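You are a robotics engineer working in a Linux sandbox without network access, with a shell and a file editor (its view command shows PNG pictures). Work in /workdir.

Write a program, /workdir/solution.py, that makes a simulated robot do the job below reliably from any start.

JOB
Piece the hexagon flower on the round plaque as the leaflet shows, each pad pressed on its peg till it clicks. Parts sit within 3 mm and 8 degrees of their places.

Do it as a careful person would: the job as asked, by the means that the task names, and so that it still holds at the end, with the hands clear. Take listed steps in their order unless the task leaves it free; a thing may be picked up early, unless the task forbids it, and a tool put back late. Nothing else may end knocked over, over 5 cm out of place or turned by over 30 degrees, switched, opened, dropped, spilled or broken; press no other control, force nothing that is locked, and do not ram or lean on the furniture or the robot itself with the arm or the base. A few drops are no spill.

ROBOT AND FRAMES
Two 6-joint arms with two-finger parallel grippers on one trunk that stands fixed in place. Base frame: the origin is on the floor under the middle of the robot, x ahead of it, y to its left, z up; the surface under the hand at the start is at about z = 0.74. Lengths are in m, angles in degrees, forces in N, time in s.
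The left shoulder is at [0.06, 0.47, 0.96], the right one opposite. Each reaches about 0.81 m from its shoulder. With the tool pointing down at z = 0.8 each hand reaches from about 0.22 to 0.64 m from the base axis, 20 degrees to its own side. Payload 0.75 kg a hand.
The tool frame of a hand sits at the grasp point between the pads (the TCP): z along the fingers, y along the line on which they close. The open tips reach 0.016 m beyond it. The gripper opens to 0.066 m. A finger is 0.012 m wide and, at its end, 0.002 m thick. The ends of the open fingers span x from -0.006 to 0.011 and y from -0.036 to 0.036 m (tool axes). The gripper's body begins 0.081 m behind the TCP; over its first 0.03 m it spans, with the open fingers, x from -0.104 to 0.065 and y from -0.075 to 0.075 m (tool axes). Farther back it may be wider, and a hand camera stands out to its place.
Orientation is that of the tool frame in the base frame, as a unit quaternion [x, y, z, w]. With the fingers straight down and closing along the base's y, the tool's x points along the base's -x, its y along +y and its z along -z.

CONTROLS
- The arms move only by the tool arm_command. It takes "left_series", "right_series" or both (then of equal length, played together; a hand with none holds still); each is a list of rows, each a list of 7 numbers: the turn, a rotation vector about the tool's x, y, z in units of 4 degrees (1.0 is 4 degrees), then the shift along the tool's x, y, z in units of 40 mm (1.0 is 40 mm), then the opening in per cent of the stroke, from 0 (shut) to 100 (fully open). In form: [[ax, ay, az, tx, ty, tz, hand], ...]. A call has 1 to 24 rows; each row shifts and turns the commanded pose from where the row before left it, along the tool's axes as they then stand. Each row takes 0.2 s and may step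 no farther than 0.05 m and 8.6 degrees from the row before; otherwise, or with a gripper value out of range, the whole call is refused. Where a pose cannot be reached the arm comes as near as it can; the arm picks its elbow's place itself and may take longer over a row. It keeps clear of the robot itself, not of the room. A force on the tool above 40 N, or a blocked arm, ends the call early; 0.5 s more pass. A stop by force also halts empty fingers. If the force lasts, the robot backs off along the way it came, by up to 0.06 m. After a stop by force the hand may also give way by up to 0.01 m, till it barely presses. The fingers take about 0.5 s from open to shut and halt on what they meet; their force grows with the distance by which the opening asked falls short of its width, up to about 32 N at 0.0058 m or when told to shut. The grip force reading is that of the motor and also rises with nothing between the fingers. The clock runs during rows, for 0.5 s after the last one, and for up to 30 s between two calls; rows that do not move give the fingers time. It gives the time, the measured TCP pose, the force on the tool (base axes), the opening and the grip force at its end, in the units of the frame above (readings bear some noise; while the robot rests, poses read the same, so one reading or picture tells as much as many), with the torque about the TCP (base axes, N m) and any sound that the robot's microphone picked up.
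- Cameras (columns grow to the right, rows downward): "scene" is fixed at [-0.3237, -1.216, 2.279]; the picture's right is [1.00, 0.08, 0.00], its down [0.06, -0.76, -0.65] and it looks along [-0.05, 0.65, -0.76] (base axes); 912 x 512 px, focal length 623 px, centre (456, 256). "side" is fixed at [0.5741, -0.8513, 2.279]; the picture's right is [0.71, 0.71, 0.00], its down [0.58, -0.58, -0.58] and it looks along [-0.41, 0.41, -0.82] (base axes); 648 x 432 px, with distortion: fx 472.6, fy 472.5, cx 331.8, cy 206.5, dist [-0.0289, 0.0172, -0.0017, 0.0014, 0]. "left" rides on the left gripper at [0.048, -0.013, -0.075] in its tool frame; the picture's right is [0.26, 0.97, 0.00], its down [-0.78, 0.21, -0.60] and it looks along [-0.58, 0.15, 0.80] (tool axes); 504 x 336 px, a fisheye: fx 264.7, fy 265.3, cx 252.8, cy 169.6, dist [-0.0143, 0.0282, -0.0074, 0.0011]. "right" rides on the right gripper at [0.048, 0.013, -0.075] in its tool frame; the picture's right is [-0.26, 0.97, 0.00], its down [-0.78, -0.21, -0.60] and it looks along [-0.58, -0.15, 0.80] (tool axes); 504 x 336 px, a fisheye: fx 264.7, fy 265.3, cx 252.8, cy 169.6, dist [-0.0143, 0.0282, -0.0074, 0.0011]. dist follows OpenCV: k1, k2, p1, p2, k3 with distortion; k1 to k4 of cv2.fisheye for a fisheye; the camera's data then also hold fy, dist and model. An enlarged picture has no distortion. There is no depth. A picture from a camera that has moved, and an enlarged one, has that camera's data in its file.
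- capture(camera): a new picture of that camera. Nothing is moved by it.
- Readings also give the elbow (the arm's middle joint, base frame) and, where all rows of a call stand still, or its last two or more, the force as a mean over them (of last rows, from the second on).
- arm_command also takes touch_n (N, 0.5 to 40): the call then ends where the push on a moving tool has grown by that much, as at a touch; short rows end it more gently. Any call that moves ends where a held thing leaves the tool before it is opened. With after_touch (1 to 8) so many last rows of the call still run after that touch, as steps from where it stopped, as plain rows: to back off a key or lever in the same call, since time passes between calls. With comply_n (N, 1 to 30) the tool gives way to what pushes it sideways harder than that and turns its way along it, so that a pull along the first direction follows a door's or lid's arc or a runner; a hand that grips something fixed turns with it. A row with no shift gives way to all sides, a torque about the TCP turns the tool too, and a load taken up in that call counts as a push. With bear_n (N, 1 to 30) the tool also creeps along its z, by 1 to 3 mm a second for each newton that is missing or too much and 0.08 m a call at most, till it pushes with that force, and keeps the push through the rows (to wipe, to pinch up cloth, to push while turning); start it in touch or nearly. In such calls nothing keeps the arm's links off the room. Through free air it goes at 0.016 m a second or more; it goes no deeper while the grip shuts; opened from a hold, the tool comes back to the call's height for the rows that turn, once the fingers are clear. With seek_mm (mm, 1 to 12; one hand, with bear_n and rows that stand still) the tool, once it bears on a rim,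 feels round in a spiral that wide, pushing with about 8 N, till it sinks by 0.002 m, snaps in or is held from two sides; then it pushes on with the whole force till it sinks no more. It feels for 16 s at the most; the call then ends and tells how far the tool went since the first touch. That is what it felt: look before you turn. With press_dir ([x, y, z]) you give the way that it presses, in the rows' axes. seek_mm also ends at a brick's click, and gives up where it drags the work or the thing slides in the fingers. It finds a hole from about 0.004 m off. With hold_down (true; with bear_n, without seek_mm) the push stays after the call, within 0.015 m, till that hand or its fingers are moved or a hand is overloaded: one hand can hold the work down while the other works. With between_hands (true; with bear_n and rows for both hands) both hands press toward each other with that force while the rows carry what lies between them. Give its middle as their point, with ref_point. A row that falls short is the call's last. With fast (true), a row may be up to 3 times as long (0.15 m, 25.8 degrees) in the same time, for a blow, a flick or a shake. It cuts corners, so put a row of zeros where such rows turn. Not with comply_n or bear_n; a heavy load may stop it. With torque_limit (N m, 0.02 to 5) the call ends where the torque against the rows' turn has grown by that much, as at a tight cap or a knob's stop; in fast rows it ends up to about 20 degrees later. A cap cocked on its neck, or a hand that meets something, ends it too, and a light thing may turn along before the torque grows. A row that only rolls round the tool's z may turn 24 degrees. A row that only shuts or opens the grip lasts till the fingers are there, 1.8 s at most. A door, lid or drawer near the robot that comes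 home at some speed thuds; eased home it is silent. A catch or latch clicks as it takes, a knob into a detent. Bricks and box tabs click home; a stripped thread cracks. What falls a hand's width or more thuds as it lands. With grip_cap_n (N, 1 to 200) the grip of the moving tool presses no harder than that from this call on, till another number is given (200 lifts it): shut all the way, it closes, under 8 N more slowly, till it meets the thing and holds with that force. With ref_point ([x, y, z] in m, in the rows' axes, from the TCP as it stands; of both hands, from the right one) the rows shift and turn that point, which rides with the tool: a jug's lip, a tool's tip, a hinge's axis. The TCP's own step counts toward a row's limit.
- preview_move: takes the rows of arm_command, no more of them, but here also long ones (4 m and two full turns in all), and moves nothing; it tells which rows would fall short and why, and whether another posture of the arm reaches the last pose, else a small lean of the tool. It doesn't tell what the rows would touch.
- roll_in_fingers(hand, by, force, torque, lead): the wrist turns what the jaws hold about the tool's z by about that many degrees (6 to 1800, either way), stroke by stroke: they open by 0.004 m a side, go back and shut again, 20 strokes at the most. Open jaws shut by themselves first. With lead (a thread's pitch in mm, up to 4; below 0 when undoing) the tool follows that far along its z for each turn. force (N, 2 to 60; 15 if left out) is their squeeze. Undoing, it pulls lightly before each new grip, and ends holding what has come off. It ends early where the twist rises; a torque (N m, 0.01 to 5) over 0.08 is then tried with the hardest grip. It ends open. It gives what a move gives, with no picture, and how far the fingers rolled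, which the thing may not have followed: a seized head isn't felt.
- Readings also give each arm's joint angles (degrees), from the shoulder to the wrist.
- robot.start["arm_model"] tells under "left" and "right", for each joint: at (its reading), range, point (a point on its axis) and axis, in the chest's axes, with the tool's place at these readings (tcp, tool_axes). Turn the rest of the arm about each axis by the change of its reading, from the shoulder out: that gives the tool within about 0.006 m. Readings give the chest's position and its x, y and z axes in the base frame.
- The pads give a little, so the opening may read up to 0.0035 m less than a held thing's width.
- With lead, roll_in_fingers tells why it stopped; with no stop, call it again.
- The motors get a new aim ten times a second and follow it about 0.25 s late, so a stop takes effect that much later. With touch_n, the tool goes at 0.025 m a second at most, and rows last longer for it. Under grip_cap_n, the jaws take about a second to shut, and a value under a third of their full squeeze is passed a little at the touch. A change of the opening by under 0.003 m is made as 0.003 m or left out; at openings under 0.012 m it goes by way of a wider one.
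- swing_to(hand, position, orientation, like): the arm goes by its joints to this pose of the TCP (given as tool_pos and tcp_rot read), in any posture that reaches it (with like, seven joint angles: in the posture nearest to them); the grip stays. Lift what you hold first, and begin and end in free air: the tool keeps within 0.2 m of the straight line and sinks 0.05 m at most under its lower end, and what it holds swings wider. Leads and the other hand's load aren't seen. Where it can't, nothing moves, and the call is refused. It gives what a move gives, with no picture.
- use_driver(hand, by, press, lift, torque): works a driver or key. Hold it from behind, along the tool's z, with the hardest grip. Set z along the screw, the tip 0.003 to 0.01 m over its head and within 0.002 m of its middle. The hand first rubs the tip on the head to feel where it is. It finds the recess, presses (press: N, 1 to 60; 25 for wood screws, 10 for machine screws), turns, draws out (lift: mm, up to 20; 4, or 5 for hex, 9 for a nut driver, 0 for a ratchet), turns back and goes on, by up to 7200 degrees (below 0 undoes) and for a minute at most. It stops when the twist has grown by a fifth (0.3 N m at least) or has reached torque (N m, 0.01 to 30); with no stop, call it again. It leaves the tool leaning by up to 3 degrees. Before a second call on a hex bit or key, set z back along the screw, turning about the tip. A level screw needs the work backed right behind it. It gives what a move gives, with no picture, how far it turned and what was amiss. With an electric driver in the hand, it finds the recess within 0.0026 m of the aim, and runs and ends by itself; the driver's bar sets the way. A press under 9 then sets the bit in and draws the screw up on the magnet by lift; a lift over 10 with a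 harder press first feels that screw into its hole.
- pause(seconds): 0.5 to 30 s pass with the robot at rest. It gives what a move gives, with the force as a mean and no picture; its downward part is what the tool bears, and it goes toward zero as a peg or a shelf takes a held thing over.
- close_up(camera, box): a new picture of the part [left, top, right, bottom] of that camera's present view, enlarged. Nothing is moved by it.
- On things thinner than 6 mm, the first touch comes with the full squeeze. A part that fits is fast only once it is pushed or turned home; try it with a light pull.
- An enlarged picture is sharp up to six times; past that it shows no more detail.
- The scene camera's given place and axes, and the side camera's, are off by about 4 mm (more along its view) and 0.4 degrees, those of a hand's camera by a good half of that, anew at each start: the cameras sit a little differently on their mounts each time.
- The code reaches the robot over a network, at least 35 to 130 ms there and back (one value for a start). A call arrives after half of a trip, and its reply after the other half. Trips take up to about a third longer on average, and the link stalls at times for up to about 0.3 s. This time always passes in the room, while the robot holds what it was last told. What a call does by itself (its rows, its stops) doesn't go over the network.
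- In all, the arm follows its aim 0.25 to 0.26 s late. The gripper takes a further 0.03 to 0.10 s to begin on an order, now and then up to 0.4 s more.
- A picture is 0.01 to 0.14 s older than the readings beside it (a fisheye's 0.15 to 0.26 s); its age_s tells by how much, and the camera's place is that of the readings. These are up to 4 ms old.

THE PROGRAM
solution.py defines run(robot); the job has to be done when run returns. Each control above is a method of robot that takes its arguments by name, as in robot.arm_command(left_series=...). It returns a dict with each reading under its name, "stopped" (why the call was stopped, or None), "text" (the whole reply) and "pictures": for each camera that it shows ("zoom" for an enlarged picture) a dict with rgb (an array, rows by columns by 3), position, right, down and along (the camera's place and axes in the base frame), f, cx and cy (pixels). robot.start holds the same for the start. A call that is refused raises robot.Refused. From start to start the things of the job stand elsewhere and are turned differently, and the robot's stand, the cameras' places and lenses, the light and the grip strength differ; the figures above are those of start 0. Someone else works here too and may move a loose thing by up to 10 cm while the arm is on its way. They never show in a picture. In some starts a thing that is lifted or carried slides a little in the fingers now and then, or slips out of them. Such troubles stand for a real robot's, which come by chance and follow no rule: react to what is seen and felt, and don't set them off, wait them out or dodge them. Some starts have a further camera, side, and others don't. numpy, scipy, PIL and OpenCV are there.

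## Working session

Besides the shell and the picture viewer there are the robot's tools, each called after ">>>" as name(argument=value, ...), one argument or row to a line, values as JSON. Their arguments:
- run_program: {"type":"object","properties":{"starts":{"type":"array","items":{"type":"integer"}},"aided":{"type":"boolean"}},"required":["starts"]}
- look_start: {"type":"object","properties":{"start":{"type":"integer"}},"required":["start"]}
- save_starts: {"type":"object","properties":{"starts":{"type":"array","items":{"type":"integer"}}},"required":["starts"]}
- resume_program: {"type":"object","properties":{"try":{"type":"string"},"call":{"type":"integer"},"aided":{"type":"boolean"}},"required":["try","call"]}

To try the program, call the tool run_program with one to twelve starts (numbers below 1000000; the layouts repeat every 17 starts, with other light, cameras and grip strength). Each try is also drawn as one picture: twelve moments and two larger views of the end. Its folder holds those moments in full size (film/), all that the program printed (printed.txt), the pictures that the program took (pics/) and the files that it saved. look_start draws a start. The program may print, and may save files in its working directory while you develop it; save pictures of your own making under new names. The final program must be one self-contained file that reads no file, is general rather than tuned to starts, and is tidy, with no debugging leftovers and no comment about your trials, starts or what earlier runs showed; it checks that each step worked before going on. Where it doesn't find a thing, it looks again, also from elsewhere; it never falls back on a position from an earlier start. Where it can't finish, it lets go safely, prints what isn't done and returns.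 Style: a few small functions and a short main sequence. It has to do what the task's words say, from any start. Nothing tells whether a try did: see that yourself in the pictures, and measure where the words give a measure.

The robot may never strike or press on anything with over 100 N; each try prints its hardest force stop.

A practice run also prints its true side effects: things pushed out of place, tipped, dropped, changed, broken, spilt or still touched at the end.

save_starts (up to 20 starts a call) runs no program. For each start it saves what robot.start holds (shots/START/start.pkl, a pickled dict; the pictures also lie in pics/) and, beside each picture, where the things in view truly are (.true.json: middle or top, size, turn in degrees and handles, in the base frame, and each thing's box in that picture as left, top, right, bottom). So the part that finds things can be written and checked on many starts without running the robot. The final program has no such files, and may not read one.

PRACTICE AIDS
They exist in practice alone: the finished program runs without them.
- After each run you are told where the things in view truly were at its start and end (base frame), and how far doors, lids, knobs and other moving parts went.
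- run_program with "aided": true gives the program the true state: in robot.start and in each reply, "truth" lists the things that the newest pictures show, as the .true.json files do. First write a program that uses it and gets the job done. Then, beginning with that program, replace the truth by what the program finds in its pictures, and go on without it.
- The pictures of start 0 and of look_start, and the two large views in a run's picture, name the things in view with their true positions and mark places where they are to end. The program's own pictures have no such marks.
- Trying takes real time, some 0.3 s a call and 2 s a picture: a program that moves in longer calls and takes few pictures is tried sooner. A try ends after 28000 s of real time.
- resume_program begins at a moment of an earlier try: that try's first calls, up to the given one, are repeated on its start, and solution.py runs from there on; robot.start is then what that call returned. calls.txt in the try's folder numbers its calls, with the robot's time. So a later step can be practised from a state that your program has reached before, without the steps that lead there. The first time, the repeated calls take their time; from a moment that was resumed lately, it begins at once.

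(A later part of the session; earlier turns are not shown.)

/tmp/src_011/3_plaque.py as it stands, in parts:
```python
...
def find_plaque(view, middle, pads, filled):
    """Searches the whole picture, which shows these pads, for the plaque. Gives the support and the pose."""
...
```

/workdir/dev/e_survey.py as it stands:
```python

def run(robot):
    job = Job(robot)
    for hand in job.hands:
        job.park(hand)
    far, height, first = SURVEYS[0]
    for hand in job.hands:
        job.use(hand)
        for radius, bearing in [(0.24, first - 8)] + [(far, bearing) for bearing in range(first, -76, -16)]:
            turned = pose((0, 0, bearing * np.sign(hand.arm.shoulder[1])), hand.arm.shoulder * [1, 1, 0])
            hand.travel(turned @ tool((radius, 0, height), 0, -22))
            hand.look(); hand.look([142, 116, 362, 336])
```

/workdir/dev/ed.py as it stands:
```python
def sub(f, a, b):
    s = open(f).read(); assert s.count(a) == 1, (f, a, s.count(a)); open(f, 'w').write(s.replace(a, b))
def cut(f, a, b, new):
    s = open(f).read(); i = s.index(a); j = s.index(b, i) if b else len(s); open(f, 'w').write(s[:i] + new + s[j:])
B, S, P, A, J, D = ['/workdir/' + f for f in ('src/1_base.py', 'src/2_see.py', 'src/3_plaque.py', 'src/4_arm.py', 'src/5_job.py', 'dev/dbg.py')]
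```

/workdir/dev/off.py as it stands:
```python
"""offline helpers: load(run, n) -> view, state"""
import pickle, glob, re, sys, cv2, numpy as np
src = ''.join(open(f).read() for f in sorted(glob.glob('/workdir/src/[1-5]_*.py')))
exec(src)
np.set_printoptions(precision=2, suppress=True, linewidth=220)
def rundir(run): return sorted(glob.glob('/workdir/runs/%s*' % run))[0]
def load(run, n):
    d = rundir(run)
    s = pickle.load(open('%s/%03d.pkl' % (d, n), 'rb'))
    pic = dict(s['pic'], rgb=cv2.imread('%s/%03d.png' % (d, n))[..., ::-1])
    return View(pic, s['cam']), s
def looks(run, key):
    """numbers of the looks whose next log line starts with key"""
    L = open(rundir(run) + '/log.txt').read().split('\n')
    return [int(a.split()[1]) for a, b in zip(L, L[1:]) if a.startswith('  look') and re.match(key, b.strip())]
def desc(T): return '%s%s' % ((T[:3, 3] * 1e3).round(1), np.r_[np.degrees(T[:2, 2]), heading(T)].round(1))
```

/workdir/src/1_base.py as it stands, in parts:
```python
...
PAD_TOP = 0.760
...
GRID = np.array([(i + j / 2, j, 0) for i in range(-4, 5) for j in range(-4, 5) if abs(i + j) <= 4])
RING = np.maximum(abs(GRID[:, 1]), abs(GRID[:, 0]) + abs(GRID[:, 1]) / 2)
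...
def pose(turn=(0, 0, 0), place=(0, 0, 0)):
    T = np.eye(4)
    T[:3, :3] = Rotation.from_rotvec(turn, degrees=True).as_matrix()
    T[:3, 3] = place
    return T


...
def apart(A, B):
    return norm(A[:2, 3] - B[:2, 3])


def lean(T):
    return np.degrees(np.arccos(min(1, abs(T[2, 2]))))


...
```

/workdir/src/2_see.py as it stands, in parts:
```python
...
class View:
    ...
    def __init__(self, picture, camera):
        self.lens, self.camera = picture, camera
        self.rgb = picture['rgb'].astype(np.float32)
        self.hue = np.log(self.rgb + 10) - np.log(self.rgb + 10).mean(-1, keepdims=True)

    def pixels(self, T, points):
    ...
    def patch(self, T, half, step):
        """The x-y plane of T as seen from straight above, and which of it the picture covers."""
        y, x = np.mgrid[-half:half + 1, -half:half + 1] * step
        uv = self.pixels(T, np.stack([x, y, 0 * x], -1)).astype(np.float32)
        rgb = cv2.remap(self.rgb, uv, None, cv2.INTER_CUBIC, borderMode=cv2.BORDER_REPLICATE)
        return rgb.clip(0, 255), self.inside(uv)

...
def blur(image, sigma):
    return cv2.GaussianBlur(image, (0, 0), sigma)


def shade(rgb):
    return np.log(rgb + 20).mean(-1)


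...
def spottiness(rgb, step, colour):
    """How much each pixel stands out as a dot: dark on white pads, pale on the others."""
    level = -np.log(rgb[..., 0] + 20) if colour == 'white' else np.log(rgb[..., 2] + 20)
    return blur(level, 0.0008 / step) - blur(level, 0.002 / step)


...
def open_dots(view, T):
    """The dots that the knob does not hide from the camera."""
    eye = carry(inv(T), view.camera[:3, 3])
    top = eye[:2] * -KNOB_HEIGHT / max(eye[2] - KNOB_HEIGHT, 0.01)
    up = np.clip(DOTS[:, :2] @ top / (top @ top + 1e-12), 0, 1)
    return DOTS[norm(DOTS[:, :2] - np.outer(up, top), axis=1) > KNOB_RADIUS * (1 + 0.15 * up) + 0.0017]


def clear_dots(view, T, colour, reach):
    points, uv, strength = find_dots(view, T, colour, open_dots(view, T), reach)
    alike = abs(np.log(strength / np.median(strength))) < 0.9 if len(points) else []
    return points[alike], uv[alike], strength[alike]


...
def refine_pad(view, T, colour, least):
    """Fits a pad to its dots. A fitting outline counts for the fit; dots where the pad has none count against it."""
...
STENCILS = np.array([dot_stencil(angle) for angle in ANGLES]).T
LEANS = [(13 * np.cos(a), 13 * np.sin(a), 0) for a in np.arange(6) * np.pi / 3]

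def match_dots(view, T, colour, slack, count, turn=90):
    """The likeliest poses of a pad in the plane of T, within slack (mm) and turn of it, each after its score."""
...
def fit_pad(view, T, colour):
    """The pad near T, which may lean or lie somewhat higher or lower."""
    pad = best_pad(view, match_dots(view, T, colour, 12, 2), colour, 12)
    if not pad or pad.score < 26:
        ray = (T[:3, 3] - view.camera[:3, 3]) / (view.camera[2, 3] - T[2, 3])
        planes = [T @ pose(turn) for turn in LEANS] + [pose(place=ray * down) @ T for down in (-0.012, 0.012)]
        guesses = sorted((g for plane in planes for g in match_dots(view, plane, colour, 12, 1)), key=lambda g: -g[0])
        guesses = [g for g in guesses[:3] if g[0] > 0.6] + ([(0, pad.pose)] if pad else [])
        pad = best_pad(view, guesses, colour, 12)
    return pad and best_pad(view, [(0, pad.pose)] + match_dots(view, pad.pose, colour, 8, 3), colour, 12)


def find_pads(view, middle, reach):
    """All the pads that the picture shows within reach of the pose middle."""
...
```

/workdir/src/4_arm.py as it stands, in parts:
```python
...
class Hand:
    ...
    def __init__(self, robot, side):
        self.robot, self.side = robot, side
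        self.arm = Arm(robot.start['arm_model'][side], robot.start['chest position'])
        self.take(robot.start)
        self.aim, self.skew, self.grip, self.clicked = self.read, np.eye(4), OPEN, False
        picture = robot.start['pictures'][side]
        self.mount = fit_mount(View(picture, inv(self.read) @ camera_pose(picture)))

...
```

>>> run_program(
  starts=[4,16,13,5,7,8],
)

```text
start 4: the program ran to its end; ended at 53 s after 76 calls; force stops 0; side effects: none; picture: runs/012_start4/film.png
truly, at the start (base frame, m): round plaque middle [0.426, 0.03, 0.751], turned 85.0 degrees; hexagon pad middle [0.331, 0.265, 0.761], turned -95.0 degrees; hexagon pad middle [0.411, -0.176, 0.761], turned -90.0 degrees; hexagon pad middle [0.522, 0.4, 0.761], turned 140.0 degrees; hexagon pad middle [0.318, -0.17, 0.761], turned 127.0 degrees; hexagon pad middle [0.563, -0.263, 0.761], turned 149.0 degrees; hexagon pad middle [0.42, 0.406, 0.761], turned -95.0 degrees; hexagon pad middle [0.491, 0.327, 0.761], turned -95.0 degrees; hexagon pad middle [0.611, 0.277, 0.758], turned -116.0 degrees; hexagon pad middle [0.337, 0.339, 0.761], turned -95.0 degrees; hexagon pad middle [0.411, -0.324, 0.761], turned -90.0 degrees; hexagon pad middle [0.335, 0.438, 0.761], turned 116.0 degrees; hexagon pad middle [0.506, -0.358, 0.761], turned -119.0 degrees; hexagon pad middle [0.313, -0.257, 0.761], turned 17.0 degrees; hexagon pad middle [0.548, -0.177, 0.761], turned 69.0 degrees; hexagon pad middle [0.509, 0.241, 0.761], turned -53.0 degrees
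truly, at the end (base frame, m): round plaque middle [0.426, 0.03, 0.751], turned 85.0 degrees; hexagon pad middle [0.331, 0.265, 0.761], turned -95.0 degrees; hexagon pad middle [0.411, -0.176, 0.761], turned -90.0 degrees; hexagon pad middle [0.522, 0.4, 0.761], turned 140.0 degrees; hexagon pad middle [0.318, -0.17, 0.761], turned 127.0 degrees; hexagon pad middle [0.563, -0.263, 0.761], turned 149.0 degrees; hexagon pad middle [0.42, 0.406, 0.761], turned -95.0 degrees; hexagon pad middle [0.491, 0.327, 0.761], turned -95.0 degrees; hexagon pad middle [0.611, 0.277, 0.758], turned -116.0 degrees; hexagon pad middle [0.337, 0.339, 0.761], turned -95.0 degrees; hexagon pad middle [0.411, -0.324, 0.761], turned -90.0 degrees; hexagon pad middle [0.335, 0.438, 0.761], turned 116.0 degrees; hexagon pad middle [0.506, -0.358, 0.761], turned -119.0 degrees; hexagon pad middle [0.313, -0.257, 0.761], turned 17.0 degrees; hexagon pad middle [0.548, -0.177, 0.761], turned 69.0 degrees; hexagon pad middle [0.509, 0.241, 0.761], turned -53.0 degrees

start 16: the program ran to its end; ended at 56 s after 76 calls; force stops 0; side effects: none; picture: runs/012_start16/film.png
truly, at the start (base frame, m): round plaque middle [0.455, 0.029, 0.751], turned -92.0 degrees; hexagon pad middle [0.337, 0.258, 0.761], turned -92.0 degrees; hexagon pad middle [0.431, -0.179, 0.761], turned -94.0 degrees; hexagon pad middle [0.542, 0.417, 0.761], turned 80.0 degrees; hexagon pad middle [0.33, -0.179, 0.761], turned 2.0 degrees; hexagon pad middle [0.581, -0.278, 0.761], turned 104.0 degrees; hexagon pad middle [0.42, 0.402, 0.761], turned -92.0 degrees; hexagon pad middle [0.525, 0.323, 0.761], turned 79.0 degrees; hexagon pad middle [0.612, 0.277, 0.759], turned -66.0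 degrees; hexagon pad middle [0.34, 0.332, 0.761], turned -92.0 degrees; hexagon pad middle [0.42, -0.327, 0.761], turned -94.0 degrees; hexagon pad middle [0.343, 0.406, 0.761], turned -92.0 degrees; hexagon pad middle [0.509, -0.352, 0.761], turned -131.0 degrees; hexagon pad middle [0.349, -0.247, 0.761], turned -94.0 degrees; hexagon pad middle [0.508, -0.185, 0.761], turned -94.0 degrees; hexagon pad middle [0.5, 0.224, 0.761], turned -12.0 degrees
truly, at the end (base frame, m): round plaque middle [0.455, 0.029, 0.751], turned -92.0 degrees; hexagon pad middle [0.337, 0.258, 0.761], turned -92.0 degrees; hexagon pad middle [0.431, -0.179, 0.761], turned -94.0 degrees; hexagon pad middle [0.542, 0.417, 0.761], turned 80.0 degrees; hexagon pad middle [0.33, -0.179, 0.761], turned 2.0 degrees; hexagon pad middle [0.581, -0.278, 0.761], turned 104.0 degrees; hexagon pad middle [0.42, 0.402, 0.761], turned -92.0 degrees; hexagon pad middle [0.525, 0.323, 0.761], turned 79.0 degrees; hexagon pad middle [0.612, 0.277, 0.759], turned -66.0 degrees; hexagon pad middle [0.34, 0.332, 0.761], turned -92.0 degrees; hexagon pad middle [0.42, -0.327, 0.761], turned -94.0 degrees; hexagon pad middle [0.343, 0.406, 0.761], turned -92.0 degrees; hexagon pad middle [0.509, -0.352, 0.761], turned -131.0 degrees; hexagon pad middle [0.349, -0.247, 0.761], turned -94.0 degrees; hexagon pad middle [0.508, -0.185, 0.761], turned -94.0 degrees; hexagon pad middle [0.5, 0.224, 0.761], turned -12.0 degrees

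start 13: the program ran to its end; ended at 54 s after 76 calls; force stops 0; side effects: none; picture: runs/012_start13/film.png
truly, at the start (base frame, m): round plaque middle [0.485, 0.021, 0.751], turned -90.0 degrees; hexagon pad middle [0.308, 0.251, 0.761], turned 98.0 degrees; hexagon pad middle [0.409, -0.178, 0.761], turned -89.0 degrees; hexagon pad middle [0.476, 0.41, 0.761], turned -87.0 degrees; hexagon pad middle [0.314, -0.168, 0.761], turned 122.0 degrees; hexagon pad middle [0.523, -0.251, 0.761], turned 144.0 degrees; hexagon pad middle [0.399, 0.405, 0.761], turned -87.0 degrees; hexagon pad middle [0.48, 0.336, 0.761], turned -87.0 degrees; hexagon pad middle [0.667, 0.252, 0.753], turned -158.0 degrees; hexagon pad middle [0.326, 0.327, 0.761], turned -87.0 degrees; hexagon pad middle [0.411, -0.357, 0.761], turned -52.0 degrees; hexagon pad middle [0.322, 0.401, 0.761], turned -87.0 degrees; hexagon pad middle [0.489, -0.324, 0.761], turned -89.0 degrees; hexagon pad middle [0.334, -0.254, 0.761], turned -89.0 degrees; hexagon pad middle [0.521, -0.175, 0.761], turned -1.0 degrees; hexagon pad middle [0.513, 0.261, 0.761], turned 123.0 degrees
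truly, at the end (base frame, m): round plaque middle [0.485, 0.021, 0.751], turned -90.0 degrees; hexagon pad middle [0.308, 0.251, 0.761], turned 98.0 degrees; hexagon pad middle [0.409, -0.178, 0.761], turned -89.0 degrees; hexagon pad middle [0.476, 0.41, 0.761], turned -87.0 degrees; hexagon pad middle [0.314, -0.168, 0.761], turned 122.0 degrees; hexagon pad middle [0.523, -0.251, 0.761], turned 144.0 degrees; hexagon pad middle [0.399, 0.405, 0.761], turned -87.0 degrees; hexagon pad middle [0.48, 0.336, 0.761], turned -87.0 degrees; hexagon pad middle [0.667, 0.252, 0.753], turned -158.0 degrees; hexagon pad middle [0.326, 0.327, 0.761], turned -87.0 degrees; hexagon pad middle [0.411, -0.357, 0.761], turned -52.0 degrees; hexagon pad middle [0.322, 0.401, 0.761], turned -87.0 degrees; hexagon pad middle [0.489, -0.324, 0.761], turned -89.0 degrees; hexagon pad middle [0.334, -0.254, 0.761], turned -89.0 degrees; hexagon pad middle [0.521, -0.175, 0.761], turned -1.0 degrees; hexagon pad middle [0.513, 0.261, 0.761], turned 123.0 degrees

start 5: the program ran to its end; ended at 55 s after 76 calls; force stops 0; side effects: none; picture: runs/012_start5/film.png
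truly, at the start (base frame, m): round plaque middle [0.334, 0.055, 0.751], turned 7.0 degrees; hexagon pad middle [0.233, 0.264, 0.761], turned -92.0 degrees; hexagon pad middle [0.311, -0.176, 0.761], turned -90.0 degrees; hexagon pad middle [0.451, 0.438, 0.761], turned -140.0 degrees; hexagon pad middle [0.233, -0.149, 0.761], turned -3.0 degrees; hexagon pad middle [0.477, -0.289, 0.761], turned 52.0 degrees; hexagon pad middle [0.308, 0.397, 0.761], turned 93.0 degrees; hexagon pad middle [0.389, 0.334, 0.761], turned -92.0 degrees; hexagon pad middle [0.492, 0.293, 0.761], turned -9.0 degrees; hexagon pad middle [0.235, 0.338, 0.761], turned -92.0 degrees; hexagon pad middle [0.311, -0.324, 0.761], turned -90.0 degrees; hexagon pad middle [0.233, 0.42, 0.761], turned -38.0 degrees; hexagon pad middle [0.388, -0.324, 0.761], turned -90.0 degrees; hexagon pad middle [0.21, -0.241, 0.761], turned -78.0 degrees; hexagon pad middle [0.404, -0.207, 0.761], turned 156.0 degrees; hexagon pad middle [0.387, 0.26, 0.761], turned -92.0 degrees
truly, at the end (base frame, m): round plaque middle [0.334, 0.055, 0.751], turned 7.0 degrees; hexagon pad middle [0.233, 0.264, 0.761], turned -92.0 degrees; hexagon pad middle [0.311, -0.176, 0.761], turned -90.0 degrees; hexagon pad middle [0.451, 0.438, 0.761], turned -140.0 degrees; hexagon pad middle [0.233, -0.149, 0.761], turned -3.0 degrees; hexagon pad middle [0.477, -0.289, 0.761], turned 52.0 degrees; hexagon pad middle [0.308, 0.397, 0.761], turned 93.0 degrees; hexagon pad middle [0.389, 0.334, 0.761], turned -92.0 degrees; hexagon pad middle [0.492, 0.293, 0.761], turned -9.0 degrees; hexagon pad middle [0.235, 0.338, 0.761], turned -92.0 degrees; hexagon pad middle [0.311, -0.324, 0.761], turned -90.0 degrees; hexagon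 pad middle [0.233, 0.42, 0.761], turned -38.0 degrees; hexagon pad middle [0.388, -0.324, 0.761], turned -90.0 degrees; hexagon pad middle [0.21, -0.241, 0.761], turned -78.0 degrees; hexagon pad middle [0.404, -0.207, 0.761], turned 156.0 degrees; hexagon pad middle [0.387, 0.26, 0.761], turned -92.0 degrees

start 7: the program ran to its end; ended at 53 s after 76 calls; force stops 0; side effects: none; picture: runs/012_start7/film.png
truly, at the start (base frame, m): round plaque middle [0.38, 0.177, 0.751], turned -89.0 degrees; hexagon pad middle [0.237, 0.376, 0.761], turned -42.0 degrees; hexagon pad middle [0.318, -0.019, 0.761], turned -90.0 degrees; hexagon pad middle [0.389, 0.554, 0.761], turned -90.0 degrees; hexagon pad middle [0.241, -0.019, 0.761], turned -90.0 degrees; hexagon pad middle [0.482, -0.113, 0.761], turned -157.0 degrees; hexagon pad middle [0.312, 0.554, 0.761], turned -90.0 degrees; hexagon pad middle [0.479, 0.57, 0.761], turned 121.0 degrees; hexagon pad middle [0.515, 0.437, 0.758], turned -123.0 degrees; hexagon pad middle [0.23, 0.461, 0.761], turned -104.0 degrees; hexagon pad middle [0.317, -0.167, 0.761], turned -90.0 degrees; hexagon pad middle [0.235, 0.554, 0.761], turned -90.0 degrees; hexagon pad middle [0.43, -0.196, 0.761], turned -119.0 degrees; hexagon pad middle [0.24, -0.093, 0.761], turned -90.0 degrees; hexagon pad middle [0.395, -0.019, 0.761], turned -90.0 degrees; hexagon pad middle [0.389, 0.406, 0.761], turned -90.0 degrees
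truly, at the end (base frame, m): round plaque middle [0.38, 0.177, 0.751], turned -89.0 degrees; hexagon pad middle [0.237, 0.376, 0.761], turned -42.0 degrees; hexagon pad middle [0.318, -0.019, 0.761], turned -90.0 degrees; hexagon pad middle [0.389, 0.554, 0.761], turned -90.0 degrees; hexagon pad middle [0.241, -0.019, 0.761], turned -90.0 degrees; hexagon pad middle [0.482, -0.113, 0.761], turned -157.0 degrees; hexagon pad middle [0.312, 0.554, 0.761], turned -90.0 degrees; hexagon pad middle [0.479, 0.57, 0.761], turned 121.0 degrees; hexagon pad middle [0.515, 0.437, 0.758], turned -123.0 degrees; hexagon pad middle [0.23, 0.461, 0.761], turned -104.0 degrees; hexagon pad middle [0.317, -0.167, 0.761], turned -90.0 degrees; hexagon pad middle [0.235, 0.554, 0.761], turned -90.0 degrees; hexagon pad middle [0.43, -0.196, 0.761], turned -119.0 degrees; hexagon pad middle [0.24, -0.093, 0.761], turned -90.0 degrees; hexagon pad middle [0.395, -0.019, 0.761], turned -90.0 degrees; hexagon pad middle [0.389, 0.406, 0.761], turned -90.0 degrees

start 8: the program ran to its end; ended at 58 s after 76 calls; force stops 0; side effects: none; picture: runs/012_start8/film.png
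truly, at the start (base frame, m): round plaque middle [0.387, 0.005, 0.751], turned -179.0 degrees; hexagon pad middle [0.221, 0.2, 0.761], turned -89.0 degrees; hexagon pad middle [0.314, -0.226, 0.761], turned -90.0 degrees; hexagon pad middle [0.474, 0.362, 0.761], turned 43.0 degrees; hexagon pad middle [0.237, -0.226, 0.761], turned -90.0 degrees; hexagon pad middle [0.47, -0.342, 0.761], turned -108.0 degrees; hexagon pad middle [0.323, 0.345, 0.761], turned -177.0 degrees; hexagon pad middle [0.401, 0.299, 0.761], turned 170.0 degrees; hexagon pad middle [0.51, 0.244, 0.757], turned 93.0 degrees; hexagon pad middle [0.22, 0.274, 0.761], turned -89.0 degrees; hexagon pad middle [0.313, -0.374, 0.761], turned -90.0 degrees; hexagon pad middle [0.241, 0.374, 0.761], turned -9.0 degrees; hexagon pad middle [0.39, -0.375, 0.761], turned -90.0 degrees; hexagon pad middle [0.236, -0.3, 0.761], turned -90.0 degrees; hexagon pad middle [0.435, -0.197, 0.761], turned -93.0 degrees; hexagon pad middle [0.375, 0.202, 0.761], turned -89.0 degrees
truly, at the end (base frame, m): round plaque middle [0.387, 0.005, 0.751], turned -179.0 degrees; hexagon pad middle [0.221, 0.2, 0.761], turned -89.0 degrees; hexagon pad middle [0.314, -0.226, 0.761], turned -90.0 degrees; hexagon pad middle [0.474, 0.362, 0.761], turned 43.0 degrees; hexagon pad middle [0.237, -0.226, 0.761], turned -90.0 degrees; hexagon pad middle [0.47, -0.342, 0.761], turned -108.0 degrees; hexagon pad middle [0.323, 0.345, 0.761], turned -177.0 degrees; hexagon pad middle [0.401, 0.299, 0.761], turned 170.0 degrees; hexagon pad middle [0.51, 0.244, 0.757], turned 93.0 degrees; hexagon pad middle [0.22, 0.274, 0.761], turned -89.0 degrees; hexagon pad middle [0.313, -0.374, 0.761], turned -90.0 degrees; hexagon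 pad middle [0.241, 0.374, 0.761], turned -9.0 degrees; hexagon pad middle [0.39, -0.375, 0.761], turned -90.0 degrees; hexagon pad middle [0.236, -0.3, 0.761], turned -90.0 degrees; hexagon pad middle [0.435, -0.197, 0.761], turned -93.0 degrees; hexagon pad middle [0.375, 0.202, 0.761], turned -89.0 degrees
```

```bash
cd /workdir; python3 - <<'EOF'
import cv2, numpy as np
rows=[]
for s in (4,16,13):
    t=[]
    for n in (7,8,11,12):
        a=cv2.imread('/workdir/runs/012_start%d/%03d.png'%(s,n)); t.append(cv2.resize(a,(336*a.shape[1]//a.shape[0],336),interpolation=cv2.INTER_AREA))
    rows.append(np.hstack(t))
cv2.imwrite('/workdir/v/a.png', np.vstack(rows))
exec(open('/workdir/dev/off.py').read())
for s in (4,16,13,5,7,8):
    for n in (7,11,21,25):
        a,_=load('012_start%d'%s,n); b,_=load('012_start%d'%s,n+1)
        print(s,n,(np.mean(a.rgb[116:336,142:362],axis=(0,1))/np.mean(b.rgb,axis=(0,1))).round(2), np.percentile(a.rgb.max(-1),[50,90,99]), np.percentile(b.rgb.max(-1),[50,90,99]), {k:b.lens[k] for k in ('f','cx','cy')} if s==4 and n==7 else '')
EOF
```

```text
4 7 [1.64 1.65 1.63] [174. 240. 255.] [122. 169. 192.] {'f': 487.1, 'cx': 253.8, 'cy': 114.6}
4 11 [1.63 1.63 1.65] [145. 216. 255.] [104. 143. 177.] 
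4 21 [1.68 1.7  1.72] [143. 225. 242.] [103.   156.   167.85] 
4 25 [1.88 1.93 2.01] [112. 201. 248.] [ 91. 132. 151.] 
16 7 [1.8  1.8  1.78] [138. 190. 228.] [ 86. 123. 137.] 
16 11 [1.63 1.65 1.7 ] [ 97. 157. 210.] [ 78.  96. 133.] 
16 21 [1.64 1.67 1.66] [123. 183. 218.] [ 86. 130. 144.] 
16 25 [1.62 1.65 1.69] [ 98. 159. 204.] [ 77. 109. 134.] 
13 7 [1.51 1.5  1.46] [128. 177. 211.] [ 95. 135. 145.] 
13 11 [1.73 1.76 1.84] [117. 177. 224.] [ 78. 106. 134.] 
13 21 [2.06 2.08 2.1 ] [145. 230. 253.] [ 88. 137. 151.] 
13 25 [1.9  1.92 1.99] [102. 186. 221.] [ 81. 109. 137.] 
5 7 [1.58 1.58 1.59] [143. 194. 230.] [106. 143. 166.] 
5 11 [1.55 1.52 1.52] [120. 193. 236.] [ 88. 114. 142.] 
5 21 [1.73 1.72 1.72] [150. 218. 252.] [ 96. 141. 158.] 
5 25 [1.62 1.64 1.66] [119. 220. 255.] [103. 150. 174.] 
7 7 [1.37 1.38 1.4 ] [126. 189. 221.] [ 97. 141. 163.] 
7 11 [1.55 1.54 1.54] [115. 195. 240.] [ 96. 140. 155.] 
7 21 [1.79 1.81 1.84] [180. 238. 255.] [108. 130. 174.] 
7 25 [1.57 1.61 1.63] [137. 225. 255.] [116. 168. 186.] 
8 7 [1.47 1.47 1.48] [126. 164. 192.] [ 97. 131. 147.] 
8 11 [1.41 1.4  1.4 ] [ 90. 150. 184.] [ 77. 110. 134.] 
8 21 [1.53 1.52 1.49] [130. 187. 211.] [ 93. 139. 151.] 
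8 25 [1.42 1.43 1.45] [102. 161. 193.] [ 89. 122. 146.] 
```

View /workdir/v/a.png

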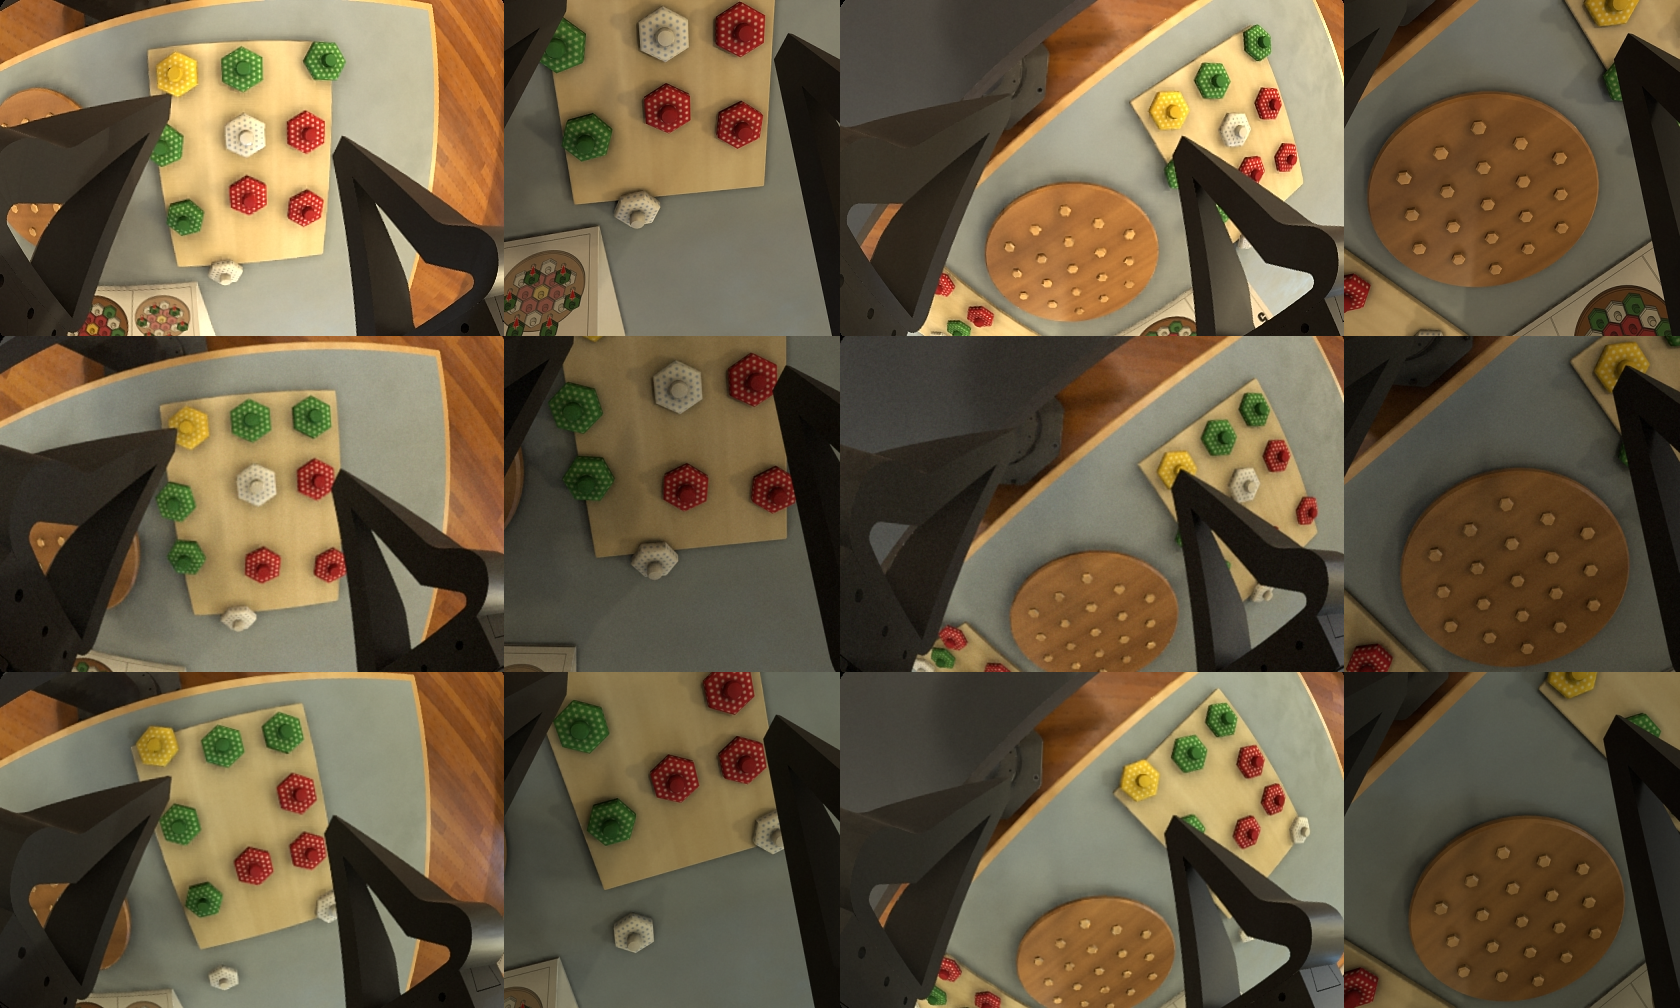

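```bash
cd /workdir; export OMP_NUM_THREADS=1 OPENBLAS_NUM_THREADS=1; python3 - <<'EOF'
exec(open('/workdir/dev/ed.py').read())
sub(S, "        self.rgb = picture['rgb'].astype(np.float32)\n", "        self.rgb = picture['rgb'].astype(np.float32)\n        self.rgb *= max(1, 230 / np.percentile(self.rgb.max(-1), 99.5))\n")
EOF
cat > /tmp/sv.py <<'EOF'
exec(open('/workdir/dev/off.py').read())
import time
for st in sys.argv[1:]:
    run='012_start'+st; allp=[]; t0=time.time(); tp=0
    for n in range(1,29):
        v,s=load(run,n); at=s['at']; out=-at[:3,0]*[1,1,0]; out/=norm(out)
        zoom=n%2==0
        m=pose(place=(*(at[:2,3]+(0.17 if zoom else 0.1)*out[:2]),PAD_TOP))
        if n in (1,15): skew=np.eye(4)
        at=at@skew; v.camera=at@inv(s['at'])@v.camera
        pads=find_pads(v,m,0.28)
        if len(pads)>2:
            up=np.median([p.pose[:3,2] for p in pads],axis=0); pivot=at[:3,3]
            fix=pose(np.degrees(np.cross(up/norm(up),[0,0,1])),pivot)@pose(place=-pivot)
            v.camera=fix@v.camera; pads=[p._replace(pose=fix@p.pose) for p in pads]; skew=inv(s['at'])@fix@at
        t=time.time(); sup,T=find_plaque(v,m,pads,{}); tp+=time.time()-t
        if sup>20: print(st,n,'plaque',sup,desc(T))
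        allp+=[(p,n) for p in pads]
    keep=[]
    for p,n in sorted(allp,key=lambda x:-x[0].score):
        if all(apart(p.pose,q.pose)>0.042 or p.colour!=q.colour for q,_ in keep): keep.append((p,n))
    print(st,len(keep),'pads',{c:sum(p.colour==c for p,_ in keep) for c in ('yellow','red','white','green')},'time %.0f plaque %.0f'%(time.time()-t0,tp))
    for p,n in keep:
        if p.score<28 or lean(p.pose)>5: print('    ',n,p.colour,'%.0f'%p.score,desc(p.pose))
EOF
(python3 /tmp/sv.py 4 16 13 > /tmp/a.txt & python3 /tmp/sv.py 5 7 8 > /tmp/b.txt; wait); cat /tmp/a.txt /tmp/b.txt
```

```text
4 9 plaque 27.0 [416.4  32.8 766.1][ 0.1 -0.4 22.1]
4 10 plaque 36.5 [418.2  30.8 771.2][ 0.3  0.3 22.1]
4 11 plaque 89.5 [421.3  29.  765.8][-0.1 -0.5 22.2]
4 12 plaque 120.5 [422.7  28.4 765.5][-0.2 -0.6 22.3]
4 13 plaque 24.5 [423.3  24.1 764.1][-0.9  1.  22.6]
4 14 plaque 71.5 [425.7  24.  765.5][ 0.2 -0.4 22.4]
4 23 plaque 24.0 [421.2  32.  756. ][ 1.2 -1.9 27.4]
4 25 plaque 36.5 [422.9  37.2 759.7][-1.2 -2.1 25.8]
4 26 plaque 77.0 [424.8  39.7 757.9][ 0. -0. 26.]
4 27 plaque 21.5 [420.5  40.2 760.4][-2.3 -0.8 53.9]
4 28 plaque 55.5 [422.5  43.2 756.9][ 0.1 -0.  25.9]
4 20 pads {'yellow': 1, 'red': 7, 'white': 6, 'green': 6} time 141 plaque 64
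     22 red 28 [ 562.7 -259.2  755.5][ 0.9 -0.4 59.3]
     24 white 26 [ 548.2 -168.2  755.2][  0.5  -0.  -21.1]
     15 red 18 [ 319.9 -211.4  760.2][  8.9   9.9 -19.2]
     10 white 16 [617.9 266.  765.3][ 11.9  -2.3 -29.5]
16 9 plaque 81.5 [448.7  26.2 758.3][ 0.4 -0.5 24.9]
16 10 plaque 72.0 [447.   24.7 760.8][ 0.5  0.1 25. ]
16 11 plaque 34.0 [449.3  21.9 758. ][-0.2  0.8 25.6]
16 12 plaque 120.5 [451.2  20.9 758.7][ 0.4 -0.3 25. ]
16 14 plaque 45.5 [453.9  13.  764.2][ 0.   0.3 25.2]
16 23 plaque 23.0 [455.9  21.8 770.1][ 0.9 -1.7 28.2]
16 24 plaque 41.5 [459.9  27.2 761. ][ 0.2 -0.1 27.3]
16 25 plaque 28.5 [461.4  21.9 761.9][-1.7 -1.6 28. ]
16 26 plaque 100.0 [464.7  26.7 765.2][-1.  -0.2 27.2]
16 27 plaque 23.5 [460.6  23.4 758.8][-2.6 -1.  27.2]
16 28 plaque 57.5 [461.3  24.3 758.7][-0.1  0.5 27.3]
16 20 pads {'yellow': 1, 'red': 7, 'white': 6, 'green': 6} time 155 plaque 70
     21 white 37 [ 346.4 -321.1  758. ][ 4.9 -3.9 -5. ]
     22 red 27 [ 583.8 -279.5  760.2][ 0.3 -0.3 13.1]
     5 white 16 [605.8 266.2 757. ][15.7 -0.  22. ]
     11 red 15 [ 306.1 -138.7  792.1][  2.9 -10.1  27.7]
13 9 plaque 57.0 [485.1  25.7 758.4][ 0.5 -0.8 30.8]
13 10 plaque 72.0 [485.2  20.9 762.4][ 0.2  0.3 30.7]
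13 11 plaque 31.5 [482.9  26.4 759.1][-1.   1.2 31.2]
13 12 plaque 119.5 [484.9  25.6 760.1][-0.  -0.5 30.8]
13 14 plaque 34.0 [483.2  26.2 761.9][ 0.1 -0.2 30.9]
13 23 plaque 28.0 [502.2   5.5 762.7][-0.3 -2.  27.1]
13 24 plaque 69.5 [505.1   9.  764.4][ 0.2 -0.5 26.2]
13 25 plaque 28.0 [498.6  -2.4 760.1][-0.4 -1.  26.6]
13 26 plaque 105.0 [501.1   3.8 762.7][ 0.2 -0.3 26.3]
13 19 pads {'yellow': 1, 'red': 6, 'white': 6, 'green': 6} time 132 plaque 65
     24 white 26 [ 527.7 -189.4  760.7][ 0.  -0.8 85.4]
     6 white 24 [567.9 437.  759.1][  0.1  -0.1 -73.6]
     10 white 21 [664.9 253.4 751.6][ -0.4  -0.  -67.4]
5 7 plaque 23.5 [337.5  59.  759.1][1.  1.1 7.9]
5 9 plaque 35.0 [335.   55.9 759.5][ 0.2 -0.3  7.2]
5 10 plaque 26.5 [336.3  54.1 766.4][0.9 0.6 7.3]
5 11 plaque 95.0 [334.5  54.4 760.5][ 0.6 -0.1  7.5]
5 12 plaque 122.0 [335.   53.9 760.1][ 0.2 -0.2  7.5]
5 13 plaque 57.0 [334.7  52.3 763.3][0.5 0.6 7.5]
5 14 plaque 87.0 [335.6  51.2 762.4][-0.3  0.4  7.6]
5 25 plaque 40.5 [331.5  46.6 764.7][ 0.8  0.7 11. ]
5 26 plaque 39.0 [331.1  53.3 762.5][ 0.2 -0.1 10.5]
5 27 plaque 78.5 [336.2  55.4 760.7][ 0.3  0.5 10.7]
5 28 plaque 66.0 [336.5  56.7 759.7][ 0.1  0.5 10.6]
5 19 pads {'yellow': 1, 'red': 6, 'white': 6, 'green': 6} time 148 plaque 69
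     8 white 25 [492.3 292.4 759. ][ 1.5 -0.  81.4]
7 5 plaque 53.0 [393.4 180.8 762.1][-0.4 -0.5 33.5]
7 7 plaque 45.0 [389.7 180.3 760.8][-0.3  0.1 33.4]
7 8 plaque 32.0 [390.  180.4 761. ][-0.3 -0.8 33.4]
7 9 plaque 81.5 [387.1 181.2 761.9][-0.2  0.8 33.4]
7 10 plaque 100.0 [387.3 180.9 761.7][-0.3  0.1 33.4]
7 11 plaque 78.0 [382.9 187.9 761.9][ 0.9  0.1 33.2]
7 12 plaque 80.0 [383.5 184.  761.6][ 0.3  0.2 33.4]
7 13 plaque 39.0 [382.6 190.1 765.4][-0.9 -0.3 32.1]
7 26 plaque 32.0 [387.8 174.1 764.3][ 0.2 -0.4 29.6]
7 27 plaque 29.5 [385.5 170.7 764.8][-0.  -2.1 29.5]
7 28 plaque 65.0 [387.2 174.1 765. ][ 0.1 -0.8 29.6]
7 19 pads {'yellow': 1, 'red': 6, 'white': 6, 'green': 6} time 138 plaque 52
     26 red 28 [ 483.  -118.1  760.9][  0.1  -0.4 -67.8]
     12 white 27 [406.9 -11.4 760.1][0.  0.2 2.6]
     6 white 19 [516.4 444.9 756.3][ 12.4   0.6 -32.3]
8 10 plaque 34.5 [397.4  11.8 768.3][-0.1 -0.   2.2]
8 11 plaque 60.5 [395.3  14.3 763.8][0.3 0.6 2.2]
8 12 plaque 123.0 [395.9  10.7 766.2][-0.1  0.9  2.3]
8 13 plaque 25.5 [391.9  20.6 760.4][0.  0.7 2.4]
8 14 plaque 70.5 [395.4  18.8 760.3][ 0.2 -0.4  2.2]
8 24 plaque 20.5 [388.1   0.7 755.9][0.  1.5 0.3]
8 25 plaque 61.0 [388.3   0.  759.1][0.2 0.8 0.6]
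8 26 plaque 115.0 [389.1   1.  758.4][-0.1  1.  60.3]
8 27 plaque 47.5 [386.5   0.7 760.5][0.5 0.8 0.3]
8 28 plaque 90.5 [387.4   1.9 759. ][ 0.3  0.7 60.2]
8 19 pads {'yellow': 1, 'red': 6, 'white': 6, 'green': 6} time 140 plaque 74
     23 white 27 [ 436.4 -201.4  756.1][-0.7  2.4 -3.3]
     8 white 20 [517.4 250.2 759.5][ 9.1 -0.   4.8]
```

```bash
cd /workdir; export OMP_NUM_THREADS=1 OPENBLAS_NUM_THREADS=1; cat > /tmp/w.py <<'EOF'
exec(open('/workdir/dev/off.py').read())
tiles=[]
for st,xy,ns in (('16',(0.606,0.268),(6,8,10)),('4',(0.615,0.268),(8,10)),('13',(0.665,0.253),(8,10)),('7',(0.516,0.444),(6,))):
    for n in ns:
        v,s=load('012_start'+st,n); m=pose(place=(*xy,PAD_TOP))
        rgb,seen=v.patch(m,150,0.0004)
        sp=spottiness(rgb,0.0004,'white')
        r,seen=v.patch(m,60,0.001); level = blur(shade(r), 1.0)
        xx, yy, xy_ = (cv2.Sobel(level, -1, *order, ksize=3) for order in ((2, 0), (0, 2), (1, 1)))
        blobs = np.sqrt(np.maximum(0, xx * yy - xy_ ** 2 - 0.1 * (xx + yy) ** 2))
        dotted = blur(np.tanh(blobs / 0.05) * seen * (r.max(-1) > 50), 11)
        p=find_pads(v,m,0.06); f=fit_pad(v,m,'white')
        print(st,n,'dotted %.2f'%dotted[40:80,40:80].max(),[('%.0f'%q.score,desc(q.pose)) for q in p],f and ('%.0f'%f.score,desc(f.pose)))
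        tiles.append(np.vstack([rgb[...,::-1],np.repeat((128+sp*2000).clip(0,255)[...,None],3,2)]))
cv2.imwrite('/workdir/v/a.png',cv2.resize(np.hstack(tiles).astype(np.uint8),None,fx=.75,fy=.75,interpolation=cv2.INTER_AREA))
EOF
python3 /tmp/w.py
```

```text
16 6 dotted 0.15 [] None
16 8 dotted 0.20 [('28', '[533.  327.5 762.9][ -0.8  -2.8 -13.4]')] None
16 10 dotted 0.20 [('13', '[606.6 270.8 785.8][ 16.3   3.7 -44.3]')] None
4 8 dotted 0.19 [] None
4 10 dotted 0.19 [] None
13 8 dotted 0.19 [('20', '[664.2 247.7 751.5][ -0.1   1.6 -67.6]')] ('20', '[664.2 247.7 751.5][ -0.1   1.6 -67.6]')
13 10 dotted 0.19 [('21', '[661.6 249.  746.7][  0.4   1.1 -67.4]')] ('21', '[661.6 249.  746.7][  0.4   1.1 -67.4]')
7 6 dotted 0.20 [('19', '[515.  454.4 756.8][ 12.7  -1.8 -31.9]')] ('19', '[515.  454.4 756.8][ 12.7  -1.8 -31.9]')
```

View /workdir/v/a.png

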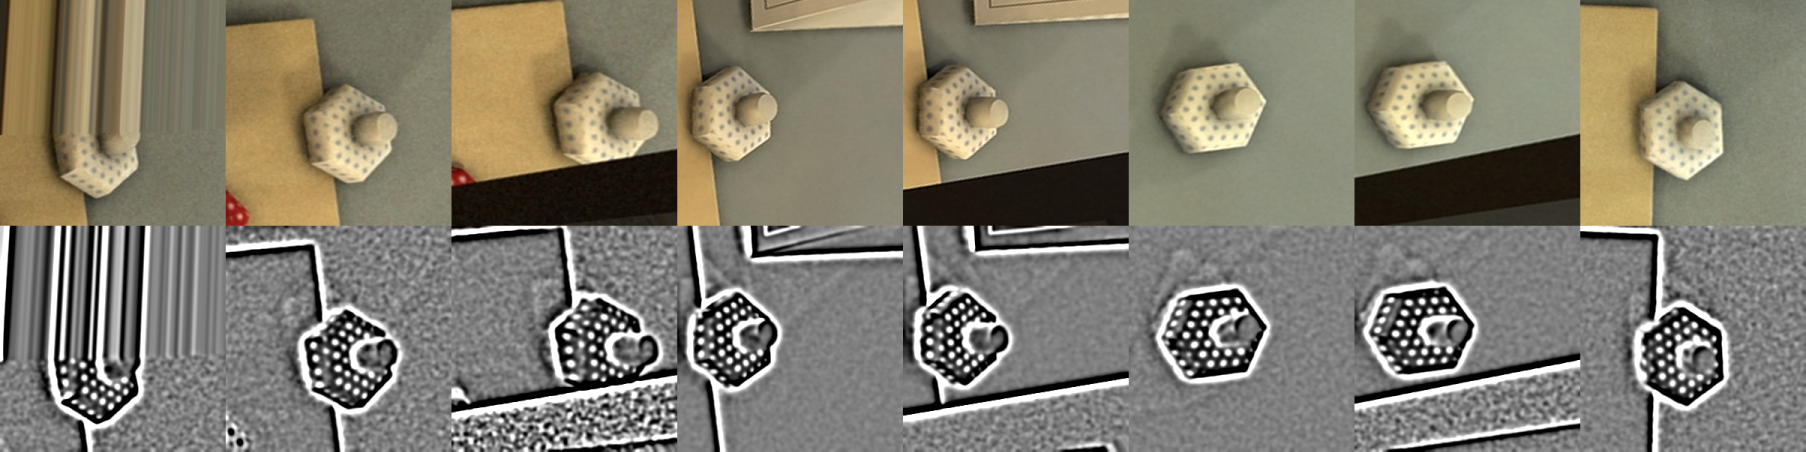

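```bash
cd /workdir; export OMP_NUM_THREADS=1 OPENBLAS_NUM_THREADS=1; cat > /tmp/w.py <<'EOF'
exec(open('/workdir/dev/off.py').read())
for st,xy,ns in (('16',(0.606,0.268),(8,10)),('4',(0.615,0.268),(8,10))):
    for n in ns:
        v,s=load('012_start'+st,n); m=pose(place=(*xy,PAD_TOP))
        print(st,n)
        res=[]
        for ly in (0,5,8,10,13,16,19,22):
          for lx in (-5,0,5):
            for sc,P in match_dots(v,m@pose((lx,ly,0)),'white',16,1):
                p=refine_pad(v,P,'white',8)
                res.append((sc,lx,ly,desc(P),p and ('%.0f'%p.score,desc(p.pose),len(open_dots(v,p.pose)),len(clear_dots(v,p.pose,'white',0.0016)[0]))))
        for r in sorted(res,key=lambda r:-r[0])[:4]: print('   %.2f'%r[0],*r[1:])
        print('   at 13:',[('%.2f'%r[0],r[4]) for r in res if r[1:3]==(0,13)])
EOF
python3 /tmp/w.py
```

```text
16 8
   0.97 5 16 [620.5 277.1 756.6][15.8 -4.9 26.2] ('17', '[617.3 277.9 760.9][13.9 -3.2 23.2]', 23, 20)
   0.90 5 13 [619.7 278.1 757.7][12.9 -5.  25.9] ('17', '[617.3 277.9 760.9][13.9 -3.2 23.2]', 23, 20)
   0.84 0 13 [621.6 284.  756.4][12.9  0.  20.5] ('5', '[617.8 284.9 760.9][14.6 -2.6 23.4]', 23, 14)
   0.82 -5 8 [605.9 283.9 758.6][  8.    5.  -40.2] None
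   at 13: [('0.84', ('5', '[617.8 284.9 760.9][14.6 -2.6 23.4]', 23, 14))]
16 10
   0.82 5 8 [616.9 271.1 758.7][ 8.  -5.  20.4] None
   0.78 -5 8 [618.8 277.9 757.3][  8.    5.  -40.2] None
   0.77 5 5 [616.  271.  759.4][ 5.  -5.  20.2] None
   0.76 -5 10 [619.7 277.9 756.7][  9.9   5.  -40.4] None
   at 13: [('0.66', None)]
4 8
   0.70 5 0 [599. 268. 760.][ 0.  -5.  29.9] None
   0.64 -5 0 [599.  267.  760.1][ 0.   5.  24.9] None
   0.63 0 0 [599. 267. 760.][ 0.  0. 25.] None
   0.60 -5 8 [599.2 266.1 762.4][ 8.   5.  24.9] ('1', '[593.2 269.9 766.5][18.7 -9.4 36.8]', 22, 12)
   at 13: [('0.50', None)]
4 10
   0.62 5 0 [601. 268. 760.][ 0.  -5.  24.9] ('6', '[601.7 271.8 753.6][ 17.3 -10.1  38. ]', 23, 15)
   0.60 0 0 [600. 261. 760.][ 0.  0. 25.] None
   0.58 -5 0 [600.  260.  760.7][ 0.   5.  19.9] None
   0.53 0 8 [601.1 258.  761.9][ 8.   0.  80.1] None
   at 13: [('0.42', None)]
```

```bash
cd /workdir; export OMP_NUM_THREADS=1 OPENBLAS_NUM_THREADS=1; python3 - <<'EOF'
import pickle
s=pickle.load(open('/workdir/shots/1/start.pkl','rb')); print(s['arm_model']['left']['range'])
exec(open('/workdir/dev/ed.py').read())
sub(S, "LEANS = [(13 * np.cos(a), 13 * np.sin(a), 0) for a in np.arange(6) * np.pi / 3]", "LEANS = 10 * GRID[(RING > 0) & (RING < 3)] * [1, 3 ** 0.5 / 2, 0]")
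sub(S, "for g in match_dots(view, plane, colour, 12, 1))", "for g in match_dots(view, plane, colour, 15, 1))")
sub(S, "guesses[:3] if", "guesses[:4] if")
EOF
cat > /tmp/w.py <<'EOF'
exec(open('/workdir/dev/off.py').read())
import time
for st,xy,ns in (('16',(0.606,0.268),(5,7,8,9,10)),('4',(0.615,0.268),(5,7,8,9,10)),('13',(0.665,0.253),(7,8,10)),('7',(0.516,0.444),(5,6,))):
    for n in ns:
        v,s=load('012_start'+st,n); m=pose(place=(*xy,PAD_TOP)); t=time.time()
        p=find_pads(v,m,0.05)
        print(st,n,[('%.0f'%q.score,desc(q.pose)) for q in p],'%.1f s'%(time.time()-t))
EOF
python3 /tmp/w.py
```

```text
[[-175.0, 175.0], [-104.0, 70.0], [0.0, 0.0], [2.0, 178.0], [-175.0, 175.0], [-105.0, 126.0], [-175.0, 175.0]]
16 5 [('16', '[608.4 279.6 750.6][15.1 -3.3 22.7]')] 0.5 s
16 7 [] 0.2 s
16 8 [('16', '[611.9 278.9 767.3][ 16.4   6.1 -44.4]')] 0.7 s
16 9 [] 0.2 s
16 10 [] 0.3 s
4 5 [] 0.2 s
4 7 [] 0.2 s
4 8 [('14', '[599.  265.4 748.4][ 16.1  -1.1 -30.7]')] 0.4 s
4 9 [] 0.2 s
4 10 [('17', '[595.9 267.9 755.5][ 16.7 -11.   37.9]')] 0.5 s
13 7 [('17', '[663.7 246.9 751.3][ -0.4   1.4 -67.6]')] 0.6 s
13 8 [('20', '[664.2 247.7 751.5][ -0.1   1.6 -67.6]')] 0.6 s
13 10 [] 0.2 s
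7 5 [] 0.6 s
7 6 [('19', '[515.  454.4 756.8][ 12.7  -1.8 -31.9]')] 0.6 s
```

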